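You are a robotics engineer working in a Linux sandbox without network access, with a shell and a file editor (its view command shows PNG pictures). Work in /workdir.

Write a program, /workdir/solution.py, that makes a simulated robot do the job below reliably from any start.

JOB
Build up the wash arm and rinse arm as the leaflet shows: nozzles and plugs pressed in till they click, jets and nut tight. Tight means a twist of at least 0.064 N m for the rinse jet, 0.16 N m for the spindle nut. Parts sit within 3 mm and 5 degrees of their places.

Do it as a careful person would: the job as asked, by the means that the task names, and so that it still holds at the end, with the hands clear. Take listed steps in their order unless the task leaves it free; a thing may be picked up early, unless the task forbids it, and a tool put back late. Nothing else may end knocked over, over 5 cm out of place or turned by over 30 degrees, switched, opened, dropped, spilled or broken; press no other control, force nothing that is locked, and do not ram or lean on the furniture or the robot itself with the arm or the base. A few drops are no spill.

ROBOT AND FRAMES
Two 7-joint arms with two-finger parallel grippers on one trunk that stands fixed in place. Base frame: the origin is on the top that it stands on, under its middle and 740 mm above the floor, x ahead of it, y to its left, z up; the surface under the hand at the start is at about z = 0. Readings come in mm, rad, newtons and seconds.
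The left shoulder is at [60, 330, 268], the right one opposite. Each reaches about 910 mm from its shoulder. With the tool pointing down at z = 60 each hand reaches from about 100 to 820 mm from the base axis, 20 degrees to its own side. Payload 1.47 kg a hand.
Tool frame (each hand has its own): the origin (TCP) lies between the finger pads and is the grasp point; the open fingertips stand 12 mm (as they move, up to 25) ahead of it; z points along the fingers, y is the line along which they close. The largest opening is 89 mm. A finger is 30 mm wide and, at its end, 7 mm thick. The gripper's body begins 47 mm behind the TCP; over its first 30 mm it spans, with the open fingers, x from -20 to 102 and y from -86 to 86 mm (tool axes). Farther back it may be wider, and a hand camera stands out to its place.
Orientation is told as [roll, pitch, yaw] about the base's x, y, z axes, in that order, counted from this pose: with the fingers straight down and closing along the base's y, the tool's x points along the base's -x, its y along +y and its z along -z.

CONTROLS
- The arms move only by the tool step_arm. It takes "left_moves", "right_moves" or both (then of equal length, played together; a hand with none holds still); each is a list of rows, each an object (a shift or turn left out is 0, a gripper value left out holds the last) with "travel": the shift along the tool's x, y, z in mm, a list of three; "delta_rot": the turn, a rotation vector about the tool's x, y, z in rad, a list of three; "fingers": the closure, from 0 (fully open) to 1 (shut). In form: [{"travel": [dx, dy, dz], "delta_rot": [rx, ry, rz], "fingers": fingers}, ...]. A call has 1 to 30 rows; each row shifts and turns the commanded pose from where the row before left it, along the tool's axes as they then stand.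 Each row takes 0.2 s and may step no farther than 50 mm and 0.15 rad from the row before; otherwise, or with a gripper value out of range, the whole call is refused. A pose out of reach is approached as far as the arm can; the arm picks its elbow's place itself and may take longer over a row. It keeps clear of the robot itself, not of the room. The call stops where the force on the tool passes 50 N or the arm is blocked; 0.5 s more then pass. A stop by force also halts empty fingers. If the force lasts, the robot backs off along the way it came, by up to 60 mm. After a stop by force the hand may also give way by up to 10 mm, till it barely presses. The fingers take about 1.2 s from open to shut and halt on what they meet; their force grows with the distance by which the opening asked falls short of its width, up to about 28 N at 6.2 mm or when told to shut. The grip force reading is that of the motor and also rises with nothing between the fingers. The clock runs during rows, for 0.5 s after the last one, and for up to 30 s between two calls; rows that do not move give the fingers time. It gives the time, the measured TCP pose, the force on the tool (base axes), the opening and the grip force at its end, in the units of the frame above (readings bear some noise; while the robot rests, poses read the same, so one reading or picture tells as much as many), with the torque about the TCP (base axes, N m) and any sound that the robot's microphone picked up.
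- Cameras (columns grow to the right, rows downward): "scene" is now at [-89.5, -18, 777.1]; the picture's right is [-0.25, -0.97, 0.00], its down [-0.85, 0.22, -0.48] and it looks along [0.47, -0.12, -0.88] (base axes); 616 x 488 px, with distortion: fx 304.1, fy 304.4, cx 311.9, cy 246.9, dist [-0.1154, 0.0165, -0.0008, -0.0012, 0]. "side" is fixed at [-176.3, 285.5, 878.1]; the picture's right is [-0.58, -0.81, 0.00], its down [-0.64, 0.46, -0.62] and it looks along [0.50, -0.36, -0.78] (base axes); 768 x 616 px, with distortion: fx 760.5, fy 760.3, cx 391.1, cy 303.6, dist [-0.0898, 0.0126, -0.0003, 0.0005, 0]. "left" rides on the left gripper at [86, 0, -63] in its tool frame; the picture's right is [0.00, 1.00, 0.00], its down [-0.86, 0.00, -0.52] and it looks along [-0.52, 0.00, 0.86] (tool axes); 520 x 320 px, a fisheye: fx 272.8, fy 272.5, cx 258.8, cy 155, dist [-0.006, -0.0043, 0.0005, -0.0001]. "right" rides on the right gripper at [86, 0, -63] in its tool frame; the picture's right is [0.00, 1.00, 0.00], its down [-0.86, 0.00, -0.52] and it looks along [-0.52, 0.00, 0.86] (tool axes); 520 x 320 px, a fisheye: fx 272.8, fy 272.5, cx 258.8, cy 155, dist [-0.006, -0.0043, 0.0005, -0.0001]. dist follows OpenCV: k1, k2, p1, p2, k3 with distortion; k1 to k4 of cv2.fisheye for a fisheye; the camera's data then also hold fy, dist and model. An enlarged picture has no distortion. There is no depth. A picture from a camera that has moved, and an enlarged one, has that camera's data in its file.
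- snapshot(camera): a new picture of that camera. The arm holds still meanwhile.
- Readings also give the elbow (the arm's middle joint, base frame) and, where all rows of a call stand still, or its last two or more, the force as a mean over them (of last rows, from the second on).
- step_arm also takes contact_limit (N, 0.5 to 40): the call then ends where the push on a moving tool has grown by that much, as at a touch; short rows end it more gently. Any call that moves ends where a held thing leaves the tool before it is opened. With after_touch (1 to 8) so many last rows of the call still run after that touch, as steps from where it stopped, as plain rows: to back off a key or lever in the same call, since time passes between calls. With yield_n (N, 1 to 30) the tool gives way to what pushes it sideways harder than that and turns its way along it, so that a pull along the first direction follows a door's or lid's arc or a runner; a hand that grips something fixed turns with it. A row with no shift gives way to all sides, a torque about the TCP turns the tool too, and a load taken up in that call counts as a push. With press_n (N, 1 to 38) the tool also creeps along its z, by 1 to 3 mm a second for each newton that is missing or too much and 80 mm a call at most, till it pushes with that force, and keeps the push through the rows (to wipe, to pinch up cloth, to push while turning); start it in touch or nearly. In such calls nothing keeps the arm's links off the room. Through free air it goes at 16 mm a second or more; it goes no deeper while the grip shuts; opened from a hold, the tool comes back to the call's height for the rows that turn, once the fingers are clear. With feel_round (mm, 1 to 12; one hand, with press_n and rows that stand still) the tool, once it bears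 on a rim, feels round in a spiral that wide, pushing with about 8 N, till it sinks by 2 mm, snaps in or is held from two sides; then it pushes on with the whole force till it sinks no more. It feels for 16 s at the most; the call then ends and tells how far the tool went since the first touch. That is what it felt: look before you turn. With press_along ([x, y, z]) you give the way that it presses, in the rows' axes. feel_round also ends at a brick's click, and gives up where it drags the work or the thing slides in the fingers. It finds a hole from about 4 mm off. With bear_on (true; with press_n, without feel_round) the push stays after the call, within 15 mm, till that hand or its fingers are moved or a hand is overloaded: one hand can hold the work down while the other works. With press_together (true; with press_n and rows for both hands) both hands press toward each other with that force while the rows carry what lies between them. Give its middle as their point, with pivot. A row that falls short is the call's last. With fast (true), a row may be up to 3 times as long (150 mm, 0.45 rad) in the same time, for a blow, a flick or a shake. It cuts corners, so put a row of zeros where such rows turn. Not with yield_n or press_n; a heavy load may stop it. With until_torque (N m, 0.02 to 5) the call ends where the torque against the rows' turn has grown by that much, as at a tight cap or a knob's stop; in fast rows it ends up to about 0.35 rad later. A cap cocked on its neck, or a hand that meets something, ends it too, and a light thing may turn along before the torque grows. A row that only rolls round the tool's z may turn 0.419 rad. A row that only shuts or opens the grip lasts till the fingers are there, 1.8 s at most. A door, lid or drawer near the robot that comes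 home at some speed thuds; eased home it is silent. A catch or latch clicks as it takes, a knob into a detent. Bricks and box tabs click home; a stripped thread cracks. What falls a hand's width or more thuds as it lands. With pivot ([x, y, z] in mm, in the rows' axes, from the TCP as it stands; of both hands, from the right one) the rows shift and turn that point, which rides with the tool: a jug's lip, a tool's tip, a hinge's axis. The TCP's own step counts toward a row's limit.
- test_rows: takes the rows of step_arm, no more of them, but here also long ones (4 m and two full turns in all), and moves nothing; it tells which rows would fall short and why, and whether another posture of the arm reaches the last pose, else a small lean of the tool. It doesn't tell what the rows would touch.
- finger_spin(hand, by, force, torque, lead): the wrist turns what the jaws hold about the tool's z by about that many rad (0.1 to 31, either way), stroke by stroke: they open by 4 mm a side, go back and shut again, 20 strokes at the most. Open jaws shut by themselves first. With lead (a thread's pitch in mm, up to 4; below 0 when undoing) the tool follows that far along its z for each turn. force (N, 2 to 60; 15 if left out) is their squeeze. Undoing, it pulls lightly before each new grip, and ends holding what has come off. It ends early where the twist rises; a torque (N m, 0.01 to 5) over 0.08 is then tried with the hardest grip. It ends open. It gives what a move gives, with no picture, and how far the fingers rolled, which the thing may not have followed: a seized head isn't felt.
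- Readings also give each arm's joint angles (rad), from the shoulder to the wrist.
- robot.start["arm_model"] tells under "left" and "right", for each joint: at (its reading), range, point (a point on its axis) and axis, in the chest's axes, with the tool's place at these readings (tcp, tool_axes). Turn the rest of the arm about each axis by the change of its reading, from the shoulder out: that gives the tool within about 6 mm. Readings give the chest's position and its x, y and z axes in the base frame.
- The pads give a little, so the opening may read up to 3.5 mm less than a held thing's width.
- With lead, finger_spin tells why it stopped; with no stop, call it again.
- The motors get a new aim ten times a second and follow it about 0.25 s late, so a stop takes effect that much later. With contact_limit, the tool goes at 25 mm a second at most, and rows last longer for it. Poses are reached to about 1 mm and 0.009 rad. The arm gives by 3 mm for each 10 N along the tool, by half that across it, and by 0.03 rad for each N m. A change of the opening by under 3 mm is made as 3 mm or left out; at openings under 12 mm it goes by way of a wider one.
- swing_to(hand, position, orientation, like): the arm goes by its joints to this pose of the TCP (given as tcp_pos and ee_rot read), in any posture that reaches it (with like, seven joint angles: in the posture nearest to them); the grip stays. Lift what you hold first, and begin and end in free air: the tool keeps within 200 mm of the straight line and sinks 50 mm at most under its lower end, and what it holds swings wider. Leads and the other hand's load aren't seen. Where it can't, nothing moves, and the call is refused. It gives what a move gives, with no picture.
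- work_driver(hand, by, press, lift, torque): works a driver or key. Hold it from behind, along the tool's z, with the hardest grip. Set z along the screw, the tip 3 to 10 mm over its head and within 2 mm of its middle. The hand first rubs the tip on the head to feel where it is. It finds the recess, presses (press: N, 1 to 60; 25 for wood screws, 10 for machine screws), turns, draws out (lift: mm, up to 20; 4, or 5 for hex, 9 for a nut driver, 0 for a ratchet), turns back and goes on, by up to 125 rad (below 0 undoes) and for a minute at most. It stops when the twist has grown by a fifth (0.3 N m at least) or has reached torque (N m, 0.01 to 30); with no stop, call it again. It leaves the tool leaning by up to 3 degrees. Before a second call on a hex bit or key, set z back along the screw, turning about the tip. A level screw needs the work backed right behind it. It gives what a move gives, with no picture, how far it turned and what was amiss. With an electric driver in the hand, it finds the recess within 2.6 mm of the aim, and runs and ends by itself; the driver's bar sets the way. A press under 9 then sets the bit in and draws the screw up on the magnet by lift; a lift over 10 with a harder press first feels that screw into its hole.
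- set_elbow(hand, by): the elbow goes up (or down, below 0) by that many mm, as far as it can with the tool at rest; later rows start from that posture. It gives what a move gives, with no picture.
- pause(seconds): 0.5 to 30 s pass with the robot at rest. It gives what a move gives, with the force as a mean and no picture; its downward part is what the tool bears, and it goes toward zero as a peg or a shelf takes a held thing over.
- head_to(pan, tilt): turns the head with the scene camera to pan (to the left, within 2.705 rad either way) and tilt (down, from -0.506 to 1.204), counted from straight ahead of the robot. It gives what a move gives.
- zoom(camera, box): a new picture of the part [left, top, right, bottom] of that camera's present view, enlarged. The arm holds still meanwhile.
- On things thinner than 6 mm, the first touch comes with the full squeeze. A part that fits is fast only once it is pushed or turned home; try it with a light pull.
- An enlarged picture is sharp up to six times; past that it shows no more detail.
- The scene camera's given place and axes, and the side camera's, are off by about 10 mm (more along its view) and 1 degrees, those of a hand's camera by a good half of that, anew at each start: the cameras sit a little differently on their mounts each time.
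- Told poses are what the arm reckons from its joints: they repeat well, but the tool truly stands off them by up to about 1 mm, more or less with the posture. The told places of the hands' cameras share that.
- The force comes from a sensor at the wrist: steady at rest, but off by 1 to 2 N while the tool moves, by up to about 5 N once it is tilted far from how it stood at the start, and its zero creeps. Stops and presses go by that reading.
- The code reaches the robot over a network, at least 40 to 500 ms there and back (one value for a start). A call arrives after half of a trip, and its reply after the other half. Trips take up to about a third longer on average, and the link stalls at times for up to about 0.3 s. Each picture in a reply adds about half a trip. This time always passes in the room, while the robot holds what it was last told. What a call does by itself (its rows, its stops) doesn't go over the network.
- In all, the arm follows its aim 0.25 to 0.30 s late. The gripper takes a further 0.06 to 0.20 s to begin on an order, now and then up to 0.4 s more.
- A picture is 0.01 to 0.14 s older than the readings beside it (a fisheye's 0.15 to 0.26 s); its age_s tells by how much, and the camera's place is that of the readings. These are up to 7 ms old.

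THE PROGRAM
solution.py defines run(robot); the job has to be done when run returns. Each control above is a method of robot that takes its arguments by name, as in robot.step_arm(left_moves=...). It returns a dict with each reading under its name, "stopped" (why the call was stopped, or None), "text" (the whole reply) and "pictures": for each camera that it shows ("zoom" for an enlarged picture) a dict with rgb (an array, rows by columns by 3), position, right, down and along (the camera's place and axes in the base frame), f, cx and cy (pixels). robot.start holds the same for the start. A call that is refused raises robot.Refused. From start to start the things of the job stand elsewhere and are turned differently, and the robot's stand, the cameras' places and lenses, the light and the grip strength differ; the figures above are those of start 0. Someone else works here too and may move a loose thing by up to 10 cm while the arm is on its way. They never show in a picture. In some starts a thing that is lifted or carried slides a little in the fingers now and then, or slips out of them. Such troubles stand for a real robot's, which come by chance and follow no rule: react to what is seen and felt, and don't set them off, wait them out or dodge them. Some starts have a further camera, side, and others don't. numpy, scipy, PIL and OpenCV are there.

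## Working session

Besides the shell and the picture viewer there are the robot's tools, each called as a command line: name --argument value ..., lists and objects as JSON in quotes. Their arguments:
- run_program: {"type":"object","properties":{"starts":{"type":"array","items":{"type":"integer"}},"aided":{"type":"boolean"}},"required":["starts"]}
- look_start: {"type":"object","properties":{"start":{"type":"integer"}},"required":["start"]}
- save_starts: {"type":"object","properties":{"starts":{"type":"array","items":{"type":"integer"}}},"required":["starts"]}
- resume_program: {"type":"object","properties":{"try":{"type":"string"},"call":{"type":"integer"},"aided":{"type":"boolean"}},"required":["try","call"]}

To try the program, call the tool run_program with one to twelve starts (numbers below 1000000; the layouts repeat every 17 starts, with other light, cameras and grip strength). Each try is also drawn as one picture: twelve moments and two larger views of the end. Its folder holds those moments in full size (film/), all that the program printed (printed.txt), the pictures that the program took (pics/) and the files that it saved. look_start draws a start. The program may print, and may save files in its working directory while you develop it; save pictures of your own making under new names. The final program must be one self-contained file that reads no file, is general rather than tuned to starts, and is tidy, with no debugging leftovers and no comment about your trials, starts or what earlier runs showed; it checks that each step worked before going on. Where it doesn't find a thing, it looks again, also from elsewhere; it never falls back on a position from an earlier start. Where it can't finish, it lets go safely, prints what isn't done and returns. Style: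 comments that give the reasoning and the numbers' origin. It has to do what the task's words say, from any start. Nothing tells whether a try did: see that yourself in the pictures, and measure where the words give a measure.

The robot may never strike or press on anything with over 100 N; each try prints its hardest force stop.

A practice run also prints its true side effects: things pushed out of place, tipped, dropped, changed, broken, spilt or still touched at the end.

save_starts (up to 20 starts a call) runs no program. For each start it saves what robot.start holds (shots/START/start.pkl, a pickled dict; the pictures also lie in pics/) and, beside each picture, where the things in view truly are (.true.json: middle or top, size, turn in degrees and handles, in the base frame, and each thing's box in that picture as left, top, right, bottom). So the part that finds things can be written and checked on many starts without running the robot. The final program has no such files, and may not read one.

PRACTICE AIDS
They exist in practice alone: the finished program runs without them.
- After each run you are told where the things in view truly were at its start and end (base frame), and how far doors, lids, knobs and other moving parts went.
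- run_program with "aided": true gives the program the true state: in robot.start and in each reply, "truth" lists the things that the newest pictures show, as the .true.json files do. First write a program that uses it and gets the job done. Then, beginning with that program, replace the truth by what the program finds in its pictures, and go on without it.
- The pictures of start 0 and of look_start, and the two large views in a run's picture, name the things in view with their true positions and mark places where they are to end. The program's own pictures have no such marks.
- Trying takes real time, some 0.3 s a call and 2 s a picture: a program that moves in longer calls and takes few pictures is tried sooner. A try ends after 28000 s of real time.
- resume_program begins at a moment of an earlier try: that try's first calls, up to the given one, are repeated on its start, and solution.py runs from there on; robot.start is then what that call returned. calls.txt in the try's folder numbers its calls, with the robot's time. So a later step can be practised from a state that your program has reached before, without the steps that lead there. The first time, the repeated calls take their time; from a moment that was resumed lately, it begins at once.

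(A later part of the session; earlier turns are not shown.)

```bash
cd /workdir; ls; wc -l src/*.py; cat src/75_handling.py
```

```text
dev
pics
runs
shots
solution.py
src
start0
   177 src/10_geometry.py
   147 src/20_arm.py
    19 src/30_bench.py
   186 src/35_parts.py
   329 src/40_motion.py
   325 src/50_vision.py
   164 src/60_looking.py
   222 src/65_scene.py
   260 src/70_grasps.py
   324 src/75_handling.py
   315 src/80_job.py
  2468 total


# ---------------------------------------------------------------- handling

SPINDLE_TOP, SHOULDER_TOP = 146.4, 132.4        # the spindle is 8 mm thick between these heights, and 12 mm below
PITCH_OF_THREAD = 1.25                          # M8


class Hands:
    """Takes, carries and fits parts, and checks each of these steps."""

    def __init__(self, rig, eyes, scene, planner):
        self.rig, self.eyes, self.scene, self.planner = rig, eyes, scene, planner
        self.grip = dict.fromkeys(HANDS)        # the grasp that each hand has shut on
        self.zero = dict.fromkeys(HANDS)        # what its force sensor read when it last stood free at its present tilt
        self.level_at = 0.0                     # the height at which the hand that holds a fitted arm keeps it level

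    def confirm(self, hand, part, firmness, target=None, least=0.45):
        """Looks at a part from where the hand is, and gives its pose."""
        picture = self.eyes.shoot(hand, part.pose.p if target is None else target, min(part.kind.radius, 60) + 16)
        pose, share = self.scene.refit([picture], part, firmness)
        if share < least:
            part.close = False
            raise Trouble(f"the {part.kind.name} isn't where it should be")
        return pose

    def take(self, grasp):
        """Shuts a hand on a part, after a last look from just above it."""
        rig, hand, part = self.rig, grasp.hand, grasp.part
        print('take', hand, part, 'lean', np.degrees(angle_between(grasp.tool().z, -UP)).round(), (grasp.way.pitch, round(grasp.way.tilt), grasp.width), 'spot', grasp.hold.local(grasp.way.middle), grasp.opening, round(grasp.cost, 2))  #DEV
        rig.fingers(hand, grasp.opening)
        rig.go(hand, rig.space(hand).above(grasp.approach()), grasp.approach(), grasp.tool())
        if part in self.scene.bars():   # on the spindle it can swing and see-saw; the two arms' reckonings differ a little
            firmness = stiffness([0.8, 0.8, 0.2], [0.01, 0.03, 0.05], part.pose.R)
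        else:                           # one picture can't tell height from distance, so the height is kept
            firmness = stiffness([2, 2, 0.05], [0.005, 0.005, 0.05])
        part.move(self.confirm(hand, part, firmness, grasp.tool()([0, 0, 20])))
        self.zero[hand] = rig.force(hand)

        tool, approach = grasp.tool(), grasp.approach()
        down = unit(tool.p - approach.p)
        # The arm's reckoning may be 1 mm off; where the pads have to go right down to the table, they feel for it.
        to_table = not apart(tool(hand_skin(grasp.opening)), self.scene.fixtures, PAD_GAP + 0.8)
        touched = rig.move(hand, [approach], 5, contact_limit=8)
        if not touched:
            rig.settle(hand, approach)
            touched = rig.feel(hand, down, 22 + 2.5 * to_table, [22], step=2)
        short = (tool.p - rig.pose(hand).p) @ down
        if touched and short > 2:
            part.close = False
            raise Trouble(f"the fingers met something beside the {part.kind.name}")
        rig.settle(hand, tool + down * -(short + 0.5) * touched)
        print('  touched', touched, to_table, round(short, 2), rig.pose(hand).p - tool.p)  #DEV
        self.grip[hand] = grasp
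        # Rubber goes oval in a full grip, and the seal has to stay round to pass over its boss.
        rig.fingers(hand, grasp.width - 5 if part.kind is SEAL else 0)
        rig.rest(hand, 1)
        print('  grip', rig.opening(hand), grasp.width, rig.state[hand + '_gripper_force'], rig.force(hand))  #DEV
        if not -7 < rig.opening(hand) - grasp.width < 2:
            part.close = False
            raise Trouble(f"the fingers didn't shut on the {part.kind.name}")

    def back_out(self, hand):
        across = self.rig.pose(hand).y
        self.rig.shift(hand, unit(UP - (UP @ across) * across) * 20, 5)
        self.rig.rise(hand)

    def let_go(self, hand):
        grasp, self.grip[hand], self.rig.load[hand] = self.grip[hand], None, NO_BALLS
        self.rig.fingers(hand, grasp.opening)
        self.back_out(hand)

    def pick(self, grasp):
        rig, hand, part = self.rig, grasp.hand, grasp.part
        rig.park(OTHER[hand])
        self.take(grasp)
        self.scene.loose.remove(part)
        skin = np.concatenate([solid.skin(4) for solid in part.solids()])
        for other in self.scene.loose:      # what leaned on it will now lie differently
            other.close &= apart(skin, other.solids(), 1.5)
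        rig.load[hand] = grasp.load()
        rig.shift(hand, UP * 14, 3)
        rig.rise(hand)

    def held(self, grasp):
        """The part where the hand now holds it."""
        return Part(grasp.part.kind, self.rig.pose(grasp.hand) * grasp.hold.inverse(), close=True)

    def carry(self, grasp, goal, aside=0.0):
        """Brings a part over its goal. There, or shifted `aside`, it is looked at, as it may have slid or turned
        between the pads. Gives the picture."""
        rig, hand, kind = self.rig, grasp.hand, grasp.part.kind
        hover = rig.space(hand).above(goal * grasp.hold)
        rig.go(hand, hover + aside, hover, goal * grasp.hold, step=25 if kind in ARMS else 45)
        if rig.opening(hand) < grasp.width - 7:
            raise Dropped(f"the {kind.name} has left the fingers")
        tool, start = rig.pose(hand), self.held(grasp).pose
        picture = self.eyes.shoot(hand, start.p - 12 * UP - aside / 2, min(kind.radius, 50) + 32)
        views, self.zero[hand] = [(picture, picture.hidden)], rig.force(hand)
        pose, share, _ = fit(views, kind.features, start, stiffness([0.7, 0.2, 0.7], [0.003, 0.03, 0.003], tool.R), (3, 2, 1.2, 0.8))
        print('  in hand', (pose.p - start.p) @ tool.R, np.degrees(turn_of(pose.R @ start.R.T)) @ tool.R, round(share, 2), 'w', rig.opening(hand), 'pic', picture.index)  #DEV
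        LOG[picture.index]['held'] = (kind.name, start.p, start.R)  #DEV
        if share < (0.5 if kind is SEAL else 0.75):     # the squeezed seal never fits well
            starts = [start.turned(turn(tool.y * angle), start.p) + -drop * UP for angle in (0, -0.2, 0.2) for drop in (0, 4, 8)]
            fits = [fit(views, kind.features, start, stiffness([3, 0.2, 3], [0.003, 0.15, 0.003], tool.R), (5, 3, 2, 1.2, 0.8)) for start in starts]
            slid = max(fits, key=lambda entry: entry[1])
            print('  slid?', (slid[0].p - start.p) @ tool.R, np.degrees(turn_of(slid[0].R @ start.R.T)) @ tool.R, round(slid[1], 2))  #DEV
            if slid[1] > max(0.65, share + 0.15):
                pose, share, _ = slid
        if share > 0.6 and (norm(pose.p - start.p) > (3.5 if kind is SEAL else 1.8) or norm(turn_of(pose.R @ start.R.T)) > 0.035):
            grasp.hold = pose.inverse() * tool
            rig.load[hand] = grasp.load()
        return picture

    def height(self, grasp, goal):
        return self.rig.pose(grasp.hand).p[2] - (goal * grasp.hold).p[2]

    def lower(self, grasp, goal, to, wary=()):
        """Lowers a part till it is `to` mm above its goal, or touches. Gives whether it touched."""
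        height = self.height(grasp, goal)
        touched = height > to + 0.5 and self.rig.feel(grasp.hand, -UP, height - to, [height - at for at in wary])
        print('  lower', round(height, 1), '->', round(to, 1), touched, self.rig.pose(grasp.hand).p - (goal * grasp.hold).p, self.push(grasp.hand))  #DEV
        return touched

    def come_over(self, grasp, goal, height):
        """Lowers a part to some height straight above its goal. Gives whether it touched on the way."""
        def aim_down():
            self.rig.settle(grasp.hand, goal * grasp.hold + self.height(grasp, goal) * UP)

        aim_down()
        if self.lower(grasp, goal, height):
            return True
        aim_down()
        return False

    def put_down(self, grasp, goal):
        part = grasp.part
        print('put down at', goal.p)  #DEV
        self.carry(grasp, goal)
        if not self.come_over(grasp, goal, 8):
            self.lower(grasp, goal, -6, [3, -3])
        part.pose, part.close = goal, not grasp.way.tilt        # one that lies may roll
        self.scene.loose.append(part)
        self.let_go(grasp.hand)
        if part.close:
            part.pose = self.confirm(grasp.hand, part, stiffness([2, 2, 0.05], [0.005, 0.005, 0.1]))

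    def relocate(self, grasp, goal):
        self.pick(grasp)
        self.put_down(grasp, goal)

    def steady(self, hand, bar, reach, axes):
        """Holds a fitted arm by one end, and brings it level and into line with some axes: free, it see-saws under 2 N."""
        grasp = next(self.planner.on_bar(hand, bar, reach), None)
        if not grasp:
            raise NoWay(f"the {hand} hand can't hold the {bar.kind.name}")
        self.take(grasp)
        twist, start = turn_of(axes @ bar.pose.R.T), self.rig.pose(hand)
        print('  swivel', np.degrees(twist))  #DEV
        if norm(twist) > 0.012:
            arc = [start.turned(turn(share * twist), bar.pose.p) for share in np.linspace(0, 1, 2 + int(norm(twist) / 0.04))]
            if self.rig.move(hand, arc[1:], 14, contact_limit=15):
                raise Trouble(f"the {bar.kind.name} doesn't turn freely")
            bar.move(Pose(bar.pose.p, axes))
            self.scene.update_work()
        self.level_at = self.rig.pose(hand).p[2]

    def push(self, hand):
        return self.rig.force(hand) - self.zero[hand]

    def bear(self, hand, force):
        """Sets the push on a held part to so many newtons, straight down, so that a chamfer can lead it sideways.
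        A hand that holds the arm's far end takes up its share of the lever, and keeps the arm level."""
        rig, holder = self.rig, OTHER[hand]
        change = force * UP - self.push(hand)
        changes = {hand: (change, 0)}
        if self.grip[holder]:       # the arm tips about its washer's edge; a part that slides builds up 0.7 of the force
            near, far = (abs(self.grip[holder].part.pose.local(rig.pose(h).p)[0]) for h in (hand, holder))
            lever = 0.7 * (near - 20) / (far + 20)
            changes[holder] = lever * change[2] * UP - level(self.push(holder)), (self.level_at - rig.pose(holder).p[2]) * UP
        rig.nudge(changes)
        print('   bear', round(force, 1), rig.pose(hand).p, self.push(hand), *([round(rig.pose(holder).p[2] - self.level_at, 1), self.push(holder)] if self.grip[holder] else []))  #DEV

    def ease(self, hand, most, done=lambda: False):
        """Pushes harder by 4 N a step, up to `most`, till it is `done`. Gives whether it came to that."""
        at_most = 0
        for _ in range(30):
            push = self.push(hand)[2]
            at_most += push > most - 2
            if done() or at_most == 3:
                break
            self.bear(hand, min(max(push, 0) + 4, most))
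        return done()

    def relax(self, hand):
        for _ in range(4):
            if all(abs(self.push(h)[2]) < 2.5 for h in HANDS if self.grip[h]):
                break
            self.bear(hand, 0)

    def is_fast(self, hand):
        """Tries a held part with a light pull. Lifting the rinse arm by it takes only a good newton."""
        self.relax(hand)
        self.rig.nudge({hand: (np.zeros(3), 4 * UP)})
        fast = self.push(hand)[2] < -1
        print('   pull', self.push(hand), fast)  #DEV
        self.rig.nudge({hand: (np.zeros(3), -4 * UP)})
        return fast

    def work_down(self, grasp, goal, to, wary=()):
        """Lowers a part on the spindle till it is `to` mm above its seat, and eases it past the edges that it catches on.
        The most is asked of the bush: its chamfer may have to push the wash arm's hub aside, which takes about 10 N."""
        for _ in range(8):
            if not self.lower(grasp, goal, to, wary):
                return
            past = max(self.height(grasp, goal) - 3, to + 0.5)
            freed = self.ease(grasp.hand, 20 if grasp.part.kind is BUSH else 10, lambda: self.height(grasp, goal) < past)
            self.relax(grasp.hand)
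            if not freed:
                break
        raise Trouble(f"the {grasp.part.kind.name} doesn't go down the spindle")

    def centre(self, grasp, thickness):
        """Touches the spindle with a part's bore from four sides, and goes to the middle of that."""
        rig, hand, kind = self.rig, grasp.hand, grasp.part.kind
        middle, play = rig.pose(hand), kind.bore - thickness
        across = unit(level(middle.y))
        for way in (across, np.cross(UP, across)):
            for limit in (2.0, 3.5):        # the force reads 1 to 2 N off in motion, so a touch that comes early is false
                ends = []
                for side in (1, -1):
                    if not rig.feel(hand, side * way, play + 7, step=1, limit=limit):
                        raise Trouble(f"the {kind.name} isn't round the spindle")
                    ends.append((rig.pose(hand).p - middle.p) @ way)
                print('  centre', np.round(ends, 2))  #DEV
                if ends[0] - ends[1] > 0.72 * play:
                    break
            middle = middle + np.mean(ends) * way
            rig.settle(hand, middle)

    def thread(self, grasp, goal):
        """Lowers a part over the spindle on to its seat. Where it ends up it has a millimetre of play or less, finer
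        than the cameras tell; so it is first centred by touch, at a height where it has more."""
        kind = grasp.part.kind
        top, shoulder = np.array([SPINDLE_TOP, SHOULDER_TOP]) + kind.middle - goal.p[2]
        height, thickness, steps = {SEAL: (20, 12, [9]), WASH_ARM: (6, 12, []), BUSH: (top - 7, 8, [shoulder, 20])
                                    }.get(kind, (top - 7, 8, [shoulder]))
        if self.height(grasp, goal) < height:       # it was taken where it had stuck
            self.rig.shift(grasp.hand, (height - self.height(grasp, goal)) * UP, 4)
        self.come_over(grasp, goal, top + 6)
        self.work_down(grasp, goal, height, [top])
        self.centre(grasp, thickness)
        self.work_down(grasp, goal, 4.5, steps)
        self.lower(grasp, goal, -5, [3, -3])

    def enter(self, grasp, goal, rim, inside, force):
        """Leads a part's stem into its hole. At `rim` above the seat it would stand beside it, at `inside` it is in."""
        def height():
            return self.height(grasp, goal)

        if not self.come_over(grasp, goal, rim + 5):
            self.lower(grasp, goal, 0, [rim, inside])
        self.ease(grasp.hand, force, lambda: height() < inside - 2)
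        if height() > (rim + inside) / 2:
            self.find_hole(grasp.hand)
            print('   after', (self.rig.pose(grasp.hand).p - (goal * grasp.hold).p), self.push(grasp.hand))  #DEV

    def find_hole(self, hand):
        self.relax(hand)
        reply = self.rig.call("step_arm", **{hand + "_moves": [STILL] * 2}, press_n=8, feel_round=4)
        print('  feel_round', [l for l in reply['text'].splitlines() if not l.startswith(('left_', 'right_', 'chest', 'head pan', 'time_s')) and 'joints allow' not in l])  #DEV

    def press_in(self, grasp, goal):
        """Presses a nozzle or plug into the wash arm till it clicks. Its stem is 10 mm long."""
        rig, hand = self.rig, grasp.hand

        def clicked():
            return "snap" in rig.heard

        rig.heard = ""
        self.enter(grasp, goal, 10, 6.5, 10)
        self.ease(hand, 42, lambda: clicked() or self.height(grasp, goal) < -2.5)
        self.relax(hand)
        if not clicked() and self.height(grasp, goal) < 7:      # the pads slip at about 25 N, so the shut fingertips go on
            rig.fingers(hand, grasp.opening)
            rig.shift(hand, 30 * UP, 5)
            rig.fingers(hand, 0)
            if rig.feel(hand, -UP, 24, step=1.5):
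                self.ease(hand, 42, clicked)
                self.relax(hand)
        if not clicked():
            raise Trouble(f"the {grasp.part.kind.name} didn't click")

    def start_thread(self, grasp, torque):
        """Gives a part half a turn under a light push, so that it stands by itself when finger_spin first opens the jaws."""
        rig, hand = self.rig, grasp.hand
        short = np.pi - ROLL_STEP * len(rig.roll_room(hand, np.pi))
        if short > 0:
            rig.play(hand, rig.roll_room(hand, -short - ROLL_STEP))
        self.ease(hand, 4)
        rig.play(hand, rig.roll_room(hand, np.pi) + [STILL] * 2, until_torque=torque)
        print('   rolled', rig.pose(hand).p, self.push(hand), rig.joints(hand))  #DEV
        return self.is_fast(hand)

    def screw_in(self, grasp, goal, rim, thread, torque):
        """Sets a jet or the nut on its thread, which begins `thread` mm above its seat, and turns it tight."""
        rig, hand, kind = self.rig, grasp.hand, grasp.part.kind
        self.enter(grasp, goal, rim, thread, 5)
        to_go = 2 * np.pi * (min(self.height(grasp, goal), thread) - 1.5) / PITCH_OF_THREAD - np.pi      # at the least
        if not self.start_thread(grasp, torque):
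            self.find_hole(hand)
            self.start_thread(grasp, torque)
        turned = 0.0
        while turned < 2 * np.pi * (thread + 3) / PITCH_OF_THREAD:
            reply = rig.call("finger_spin", hand=hand, by=24, force=15, torque=torque, lead=PITCH_OF_THREAD)
            turned += reply["fingers rolled"]
            print('   spin', reply["fingers rolled"], reply.get('strokes'), (rig.pose(hand).p - (goal * grasp.hold).p), 'to go', to_go)  #DEV
            if reply["stopped"]:
                break
        if "rose to the torque" not in (reply["stopped"] or ""):
            raise Trouble(f"the {kind.name} didn't come tight")
        if turned < to_go - np.pi:
            rig.call("finger_spin", hand=hand, by=-turned - 3 * np.pi, force=30, lead=-PITCH_OF_THREAD)
            raise Trouble(f"the {kind.name} sat askew on its thread")
```

```bash
cd /workdir; cat src/80_job.py
```

```text
# ---------------------------------------------------------------- the job

HOLD_AT = {WASH_ARM: 178, RINSE_ARM: 102}       # the wash arm is held at its end, the rinse arm between its jets


class Seat:
    """Where a part belongs: on the manifold's axis with its lower end at `height`, or in the arm's hole at `reach`."""

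    def __init__(self, scene, kind, height, bar=None, reach=0.0):
        self.scene, self.kind, self.height, self.bar, self.reach = scene, kind, height, bar, reach
        self.pad_gap = 3.0 if bar else 1.5                  # a part that is pressed in may slide a little in the pads
        self.hold_at = -np.sign(reach) * (135 if abs(reach) == 70 else HOLD_AT.get(bar, 0))     # keeps the hands apart
        self.fastens = bool(bar) or kind is NUT             # a ring or an arm need only lie there
        self.part, self.done = None, False                  # a part may lie on it without being home

    @property
    def base(self):
        return next(part for part in self.scene.built if part.kind is self.bar) if self.bar else self.scene.manifold

    def pose(self):
        if self.bar:
            return self.base.pose * Pose([self.reach, 0, self.kind.middle + self.height])
        return Pose(level(self.base.pose.p) + UP * (self.height + self.kind.middle), self.scene.home(self.kind))

    def goals(self):
        return [self.pose() * Pose([0, 0, 0], about_z(a)) for a in np.radians(range(0, 360, 180 if self.kind in ARMS else 30))]

    def hands(self, nearer_first):
        """Each hand fills the wash arm's holes on its own side, while the other holds the other end."""
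        return [HANDS[self.reach < 0]] if self.bar is WASH_ARM else nearer_first

    def grips(self, held):
        """Whether a part is so far into its hole that it may be fast there."""
        offset = held.pose.p - self.pose().p
        return self.fastens and norm(level(offset)) < 8 and offset[2] < 10

    def put(self, part, pose):
        """Notes that a part now lies on it."""
        self.clear()
        self.part, part.pose, part.close = part, pose, True
        self.base.carried.append(part)
        self.scene.built.append(part)
        self.scene.update_work()

    def clear(self):
        if self.part:
            self.base.carried.remove(self.part)
            self.scene.built.remove(self.part)
        self.part = None

    def look(self):
        """Finds out whether a part lies on it, or has stopped short of it: in the hole, or on a step of the spindle."""
        self.clear()
        pose = self.pose()
        steps = (0, 4, 8) if self.bar else {0, 8, 20 * (self.kind is BUSH), max(SHOULDER_TOP - self.height, 0)}
        pictures = self.scene.views(pose.p + max(steps) / 2 * UP, min(self.kind.radius, 80) + 20 + max(steps) / 2, 200, self.base)
        views, firmness = [(picture, picture.hidden) for picture in pictures], stiffness([3, 3, 3], [0.1, 0.1, 0.3])
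        found = max((Part(self.kind, *fit_widely(views, self.kind.features, pose + step * UP, firmness, (5, 3, 2, 1.2, 0.8)))
                     for step in steps), key=lambda part: part.share)
        print('  on seat?', found.pose.p - pose.p, found, self.kind in ARMS or max(coloured(*view, found) for view in views), 'pic', pictures[0].index)  #DEV
        if found.share > 0.55 and (self.kind in ARMS or max(coloured(*view, found) for view in views) > 0.3):
            self.put(found, found.pose)
            self.done = not self.fastens and found.pose.p[2] - pose.p[2] < 1.5 and found.tilt() < 4
        return bool(self.part)

    def __str__(self):
        return self.kind.name + (f" at {self.reach:+.0f} mm" if self.bar else "")


class Job:
    def __init__(self, robot):
        self.rig = Rig(robot)
        self.eyes = Eyes(self.rig)
        self.scene = scene = Scene(self.rig, self.eyes)
        self.planner = Planner(self.rig, scene)
        self.hands = Hands(self.rig, self.eyes, scene, self.planner)
        # The leaflet's order. Heights on the spindle add up the parts' own; in the arms they count from the hub's middle.
        # The inner jets come first, so that the hand that holds the arm is never near the one that turns.
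        self.seats = ([Seat(scene, kind, height) for kind, height in ((SEAL, 39), (THRUST, 48), (WASH_ARM, 56), (BUSH, 60))]
                      + [Seat(scene, NOZZLE, -3, WASH_ARM, reach) for reach in (60, 100, 140, -60, -100, -140)]
                      + [Seat(scene, PLUG, -3, WASH_ARM, reach) for reach in (-180, 180)]
                      + [Seat(scene, SPACER, 91), Seat(scene, RINSE_ARM, 107)]
                      + [Seat(scene, JET, -1.3, RINSE_ARM, reach) for reach in (70, -70, 135, -135)]
                      + [Seat(scene, TOP_WASHER, 125), Seat(scene, NUT, 134.3)])

    def set_up(self):
        self.eyes.find_bench()
        for hand in HANDS:
            self.rig.park(hand)
        self.eyes.calibrate()
        self.scene.fixtures = [solid.moved(self.eyes.bench) for solid in (*RACKS.values(), *RESTS, MAT, TABLE)]
        self.scene.survey()

    def candidates(self, kind, seat):
        """The loose parts of a kind, the handiest first."""
        def cost(part):
            room = min([norm(part.pose.p - other.pose.p) for other in self.scene.loose if other is not part] + [60])
            return (part.tilt() > 30) - 0.5 * part.close - room / 60 - 2 * min(part.share, 0.6) + norm(part.pose.p - seat.pose().p) / 600

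        return sorted((part for part in self.scene.loose if part.kind is kind), key=cost)

    def blocker(self, part, plan):
        """The first thing to move so that `plan`, told which parts to disregard, finds a way."""
        skin = np.concatenate([solid.skin(8) for solid in part.solids()])
        others = [other for other in self.scene.loose if other is not part and not apart(skin, other.solids(), 110)]
        others.sort(key=lambda other: min(solid.distance(skin).min() for solid in other.solids()))
        return next((others[count] for count in range(min(len(others), 4)) if plan(others[:count + 1])), None)

    def improve(self, part, wish, useful=lambda part: True, depth=2):
        """One step toward having a part upright at a free and useful spot. Gives whether there was one to take."""
        if not part.close:
            try:
                self.scene.measure(part)
                return True
            except NoWay:
                pass
        elif plan := self.planner.better_place(part, wish, useful):
            self.hands.relocate(*plan)
            return True
        other = depth and self.blocker(part, lambda without: self.planner.better_place(part, wish, useful, without))
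        print('blocker of', part, ':', other)  #DEV
        return bool(other) and self.improve(other, other.pose.p, depth=depth - 1)

    def turn_bar(self, bar, axes):
        """Turns a fitted arm about the spindle by one of its ends, the one nearer to the robot first."""
        for side in sorted((1, -1), key=lambda side: side * (bar.pose.x[0] + axes[0, 0])):
            reach = side * HOLD_AT[bar.kind]
            for hand in self.scene.hands_for(bar.pose([reach, 0, 0])):
                if next(self.planner.on_bar(hand, bar, reach), None):
                    self.rig.park(OTHER[hand])
                    self.hands.steady(hand, bar, reach, axes)
                    self.hands.let_go(hand)
                    return True
        return False

    def uncover(self, part):
        """Turns a fitted arm away from a part that has come to lie under it or close beside it."""
        for bar in self.scene.bars():
            along, across, _ = bar.pose.local(part.pose.p)
            if abs(across) < 60 and abs(along) < bar.kind.radius + 60:
                return self.turn_bar(bar, about_z(-0.6 * np.sign(along * across)) @ bar.pose.R)
        return False

    def fetch(self, seat):
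        """A grasp with which a part can go on the seat. Parts are sought, measured, stood up and moved as that needs."""
        ways, search = self.planner.ways_to(seat), self.scene.search(seat.kind)
        for _ in range(20):
            candidates = self.candidates(seat.kind, seat)
            for part in candidates:
                def useful(moved):
                    return self.planner.can_take(moved, ways, seat.hands(self.scene.hands_for(moved.pose.p)), part)

                if part.close and (grasp := self.planner.to_seat(part, seat)):
                    return grasp
                if self.improve(part, (part.pose.p + seat.pose().p) / 2, useful):
                    break
            else:
                if not any(self.uncover(part) for part in candidates) and not next(search, False):
                    break
        raise Trouble(f"no {seat.kind.name} is to be had")

    def clear_under(self, zone):
        """Moves the parts that an arm would hang over."""
        stuck = []
        for _ in range(30):
            under = [part for part in self.scene.loose if part.kind in SMALL_KINDS and part not in stuck
                     and (np.abs(self.scene.manifold.pose.local(part.pose.p)[:2]) < zone - 4).all()]
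            if not under:
                return
            if not self.improve(under[0], under[0].pose.p):
                stuck.append(under[0])

    def bring(self, seat):
        """Brings a part over its seat. Gives the grasp and the part's goal."""
        rig, scene, hands = self.rig, self.scene, self.hands
        if seat.kind in ARMS:
            self.clear_under(WASH_ZONE if seat.kind is WASH_ARM else RINSE_ZONE)
        grasp = self.fetch(seat)
        hands.pick(grasp)
        if seat.bar:
            try:        # the part waits low where it is, unless the hand is then in the other's way
                hands.steady(OTHER[grasp.hand], seat.base, seat.hold_at, scene.home(seat.bar))
            except NoWay:
                if hands.grip[OTHER[grasp.hand]]:
                    raise
                rig.park(grasp.hand)
                hands.steady(OTHER[grasp.hand], seat.base, seat.hold_at, scene.home(seat.bar))
        goals = self.planner.placings(grasp, seat.goals(), alone=False)
        if not goals:
            raise NoWay(f"the {grasp.hand} hand doesn't reach the seat")
        # The seat is measured again by the hand that will fit the part, as the two arms' reckonings differ.
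        # A spray arm would hide the manifold from straight above.
        goal, base = goals[0], seat.base
        aside = 45 * goal.y * np.sign(goal.y @ (SHOULDER[grasp.hand] - goal.p)) * (seat.kind in ARMS)
        picture = hands.carry(grasp, goal, aside)
        if not self.planner.placings(grasp, [goal], alone=False):
            raise Trouble(f"the {seat.kind.name} has slid in the fingers")
        pose, share = scene.refit([picture], base, stiffness([1.5, 1.5, 0.01], [0.001, 0.001, 0.01]), held=[hands.held(grasp)])
        if 0 < share < 0.45 and not seat.bar:
            raise Trouble("the manifold isn't where it was")
        if share > 0.45:
            goal = pose * base.pose.inverse() * goal
            if not seat.bar:
                base.move(pose)
        return grasp, goal

    def take_in_place(self, seat):
        """Takes hold of a part that lies on its seat without being home. Gives the grasp and the part's goal."""
        grasp = self.planner.to_seat(seat.part, seat)
        if not grasp:
            raise NoWay(f"neither hand can take the {seat.kind.name} where it is")
        if seat.bar:
            self.rig.park(grasp.hand)
            self.hands.steady(OTHER[grasp.hand], seat.base, seat.hold_at, self.scene.home(seat.bar))
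        else:
            self.rig.park(OTHER[grasp.hand])
        self.hands.take(grasp)
        pose, home = seat.part.pose, seat.pose()
        place = [*pose.p[:2], home.p[2]] if seat.fastens else home.p
        return grasp, home if seat.kind in ARMS else Pose(place, shortest_turn(pose.z, UP) @ pose.R)

    def mount(self, seat):
        hands, kind = self.hands, seat.kind
        grasp, goal = self.take_in_place(seat) if seat.part else self.bring(seat)
        if seat.bar is WASH_ARM:
            hands.press_in(grasp, goal)
        elif kind is JET:       # both are turned to about twice the twist that counts as tight
            hands.screw_in(grasp, goal, 7.6, 4.2, 0.14)
        elif kind is NUT:
            hands.screw_in(grasp, goal, 12.1, 7.4, 0.3)
        else:
            hands.thread(grasp, goal)
        seat.put(grasp.part, seat.pose() if kind in ARMS else Pose(seat.pose().p, goal.R))
        seat.done = seat.fastens        # the click or the twist has told
        hands.let_go(grasp.hand)
        if seat.bar:
            hands.let_go(OTHER[grasp.hand])
        elif not seat.done:
            lies = hands.confirm(grasp.hand, seat.part, stiffness([1, 1, 1], 0.03), least=0.35)
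            if lies.p[2] - seat.pose().p[2] > 3 or angle_between(lies.z, UP) > np.radians(5):
                raise Trouble(f"the {kind.name} isn't right down")
            seat.done = True

    def line_up(self):
        """Turning the nut may take the arms along, so at the end they are brought back into line."""
        for _ in range(3):
            self.scene.survey()
            off = [bar for bar in self.scene.bars() if angle_between(bar.pose.x, self.scene.home(bar.kind)[:, 0]) > np.radians(1.5)]
            if not off:
                return
            for bar in off[::-1]:
                self.turn_bar(bar, self.scene.home(bar.kind))
        raise Trouble("the arms don't stay in line")

    def free_hands(self, seat, dropped):
        """Lets go of what is fitted or stuck, and puts a carried part down."""
        rig, scene, hands = self.rig, self.scene, self.hands
        carried = None
        for hand in sorted(HANDS, key=lambda h: bool(hands.grip[h] and hands.grip[h].part in scene.bars())):
            grasp = hands.grip[hand]
            if not grasp:
                hands.back_out(hand)
            elif (dropped or grasp.part in scene.loose + scene.built or abs(rig.opening(hand) - grasp.width) > 7
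                  or seat and seat.grips(hands.held(grasp)) and hands.is_fast(hand)):
                hands.let_go(hand)
            else:
                carried = grasp
                rig.rise(hand)
        if carried:
            rig.park(OTHER[carried.hand])
            hands.put_down(carried, self.planner.put_aside(carried, carried.part.pose.p, bool) or carried.part.pose)

    def recover(self, seat, trouble):
        """Frees the hands and finds out how things stand."""
        if seat:
            self.scene.manifold.close = False       # it stands loose, and may have been dragged
        for _ in range(4):
            try:
                self.free_hands(seat, isinstance(trouble, Dropped))
                if self.scene.fixtures:
                    self.scene.survey()
                if seat and not seat.done and seat.look():
                    self.scene.survey()     # the head took it for a loose part
                return
            except Trouble as another:
                print('  in recovery:', repr(another))  #DEV
                trouble = another

    def persist(self, step, seat=None, attempts=8):
        """Does a step, and after trouble tries it again. Gives whether it worked."""
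        for attempt in range(attempts):
            self.planner.whim = 1.5 * (attempt > 1)
            try:
                step(seat) if seat else step()
                return True
            except Trouble as trouble:
                print(f"{seat or step.__name__}: {trouble}")
                print('TROUBLE', seat, repr(trouble), ckpt(self, f't{CALLS[0]}'))  #DEV
                self.recover(seat, trouble)
                if seat and seat.done:
                    return True
        return False

    def run(self):
        if self.persist(self.set_up, attempts=3):
            for seat in self.seats:
                print('=====', seat, 't', round(self.rig.state['time_s']), 'real', round(time.time() - T0), 'cpu', round(time.process_time()), ckpt(self, CALLS[0]))  #DEV
                if not self.persist(self.mount, seat):
                    break
        left = [str(seat) for seat in self.seats if not seat.done]
        if not left and not self.persist(self.line_up, attempts=3):
            left = ["lining up the arms"]
        print("Not done: " + ", ".join(left) if left else "The wash arm and the rinse arm are built up.")
```

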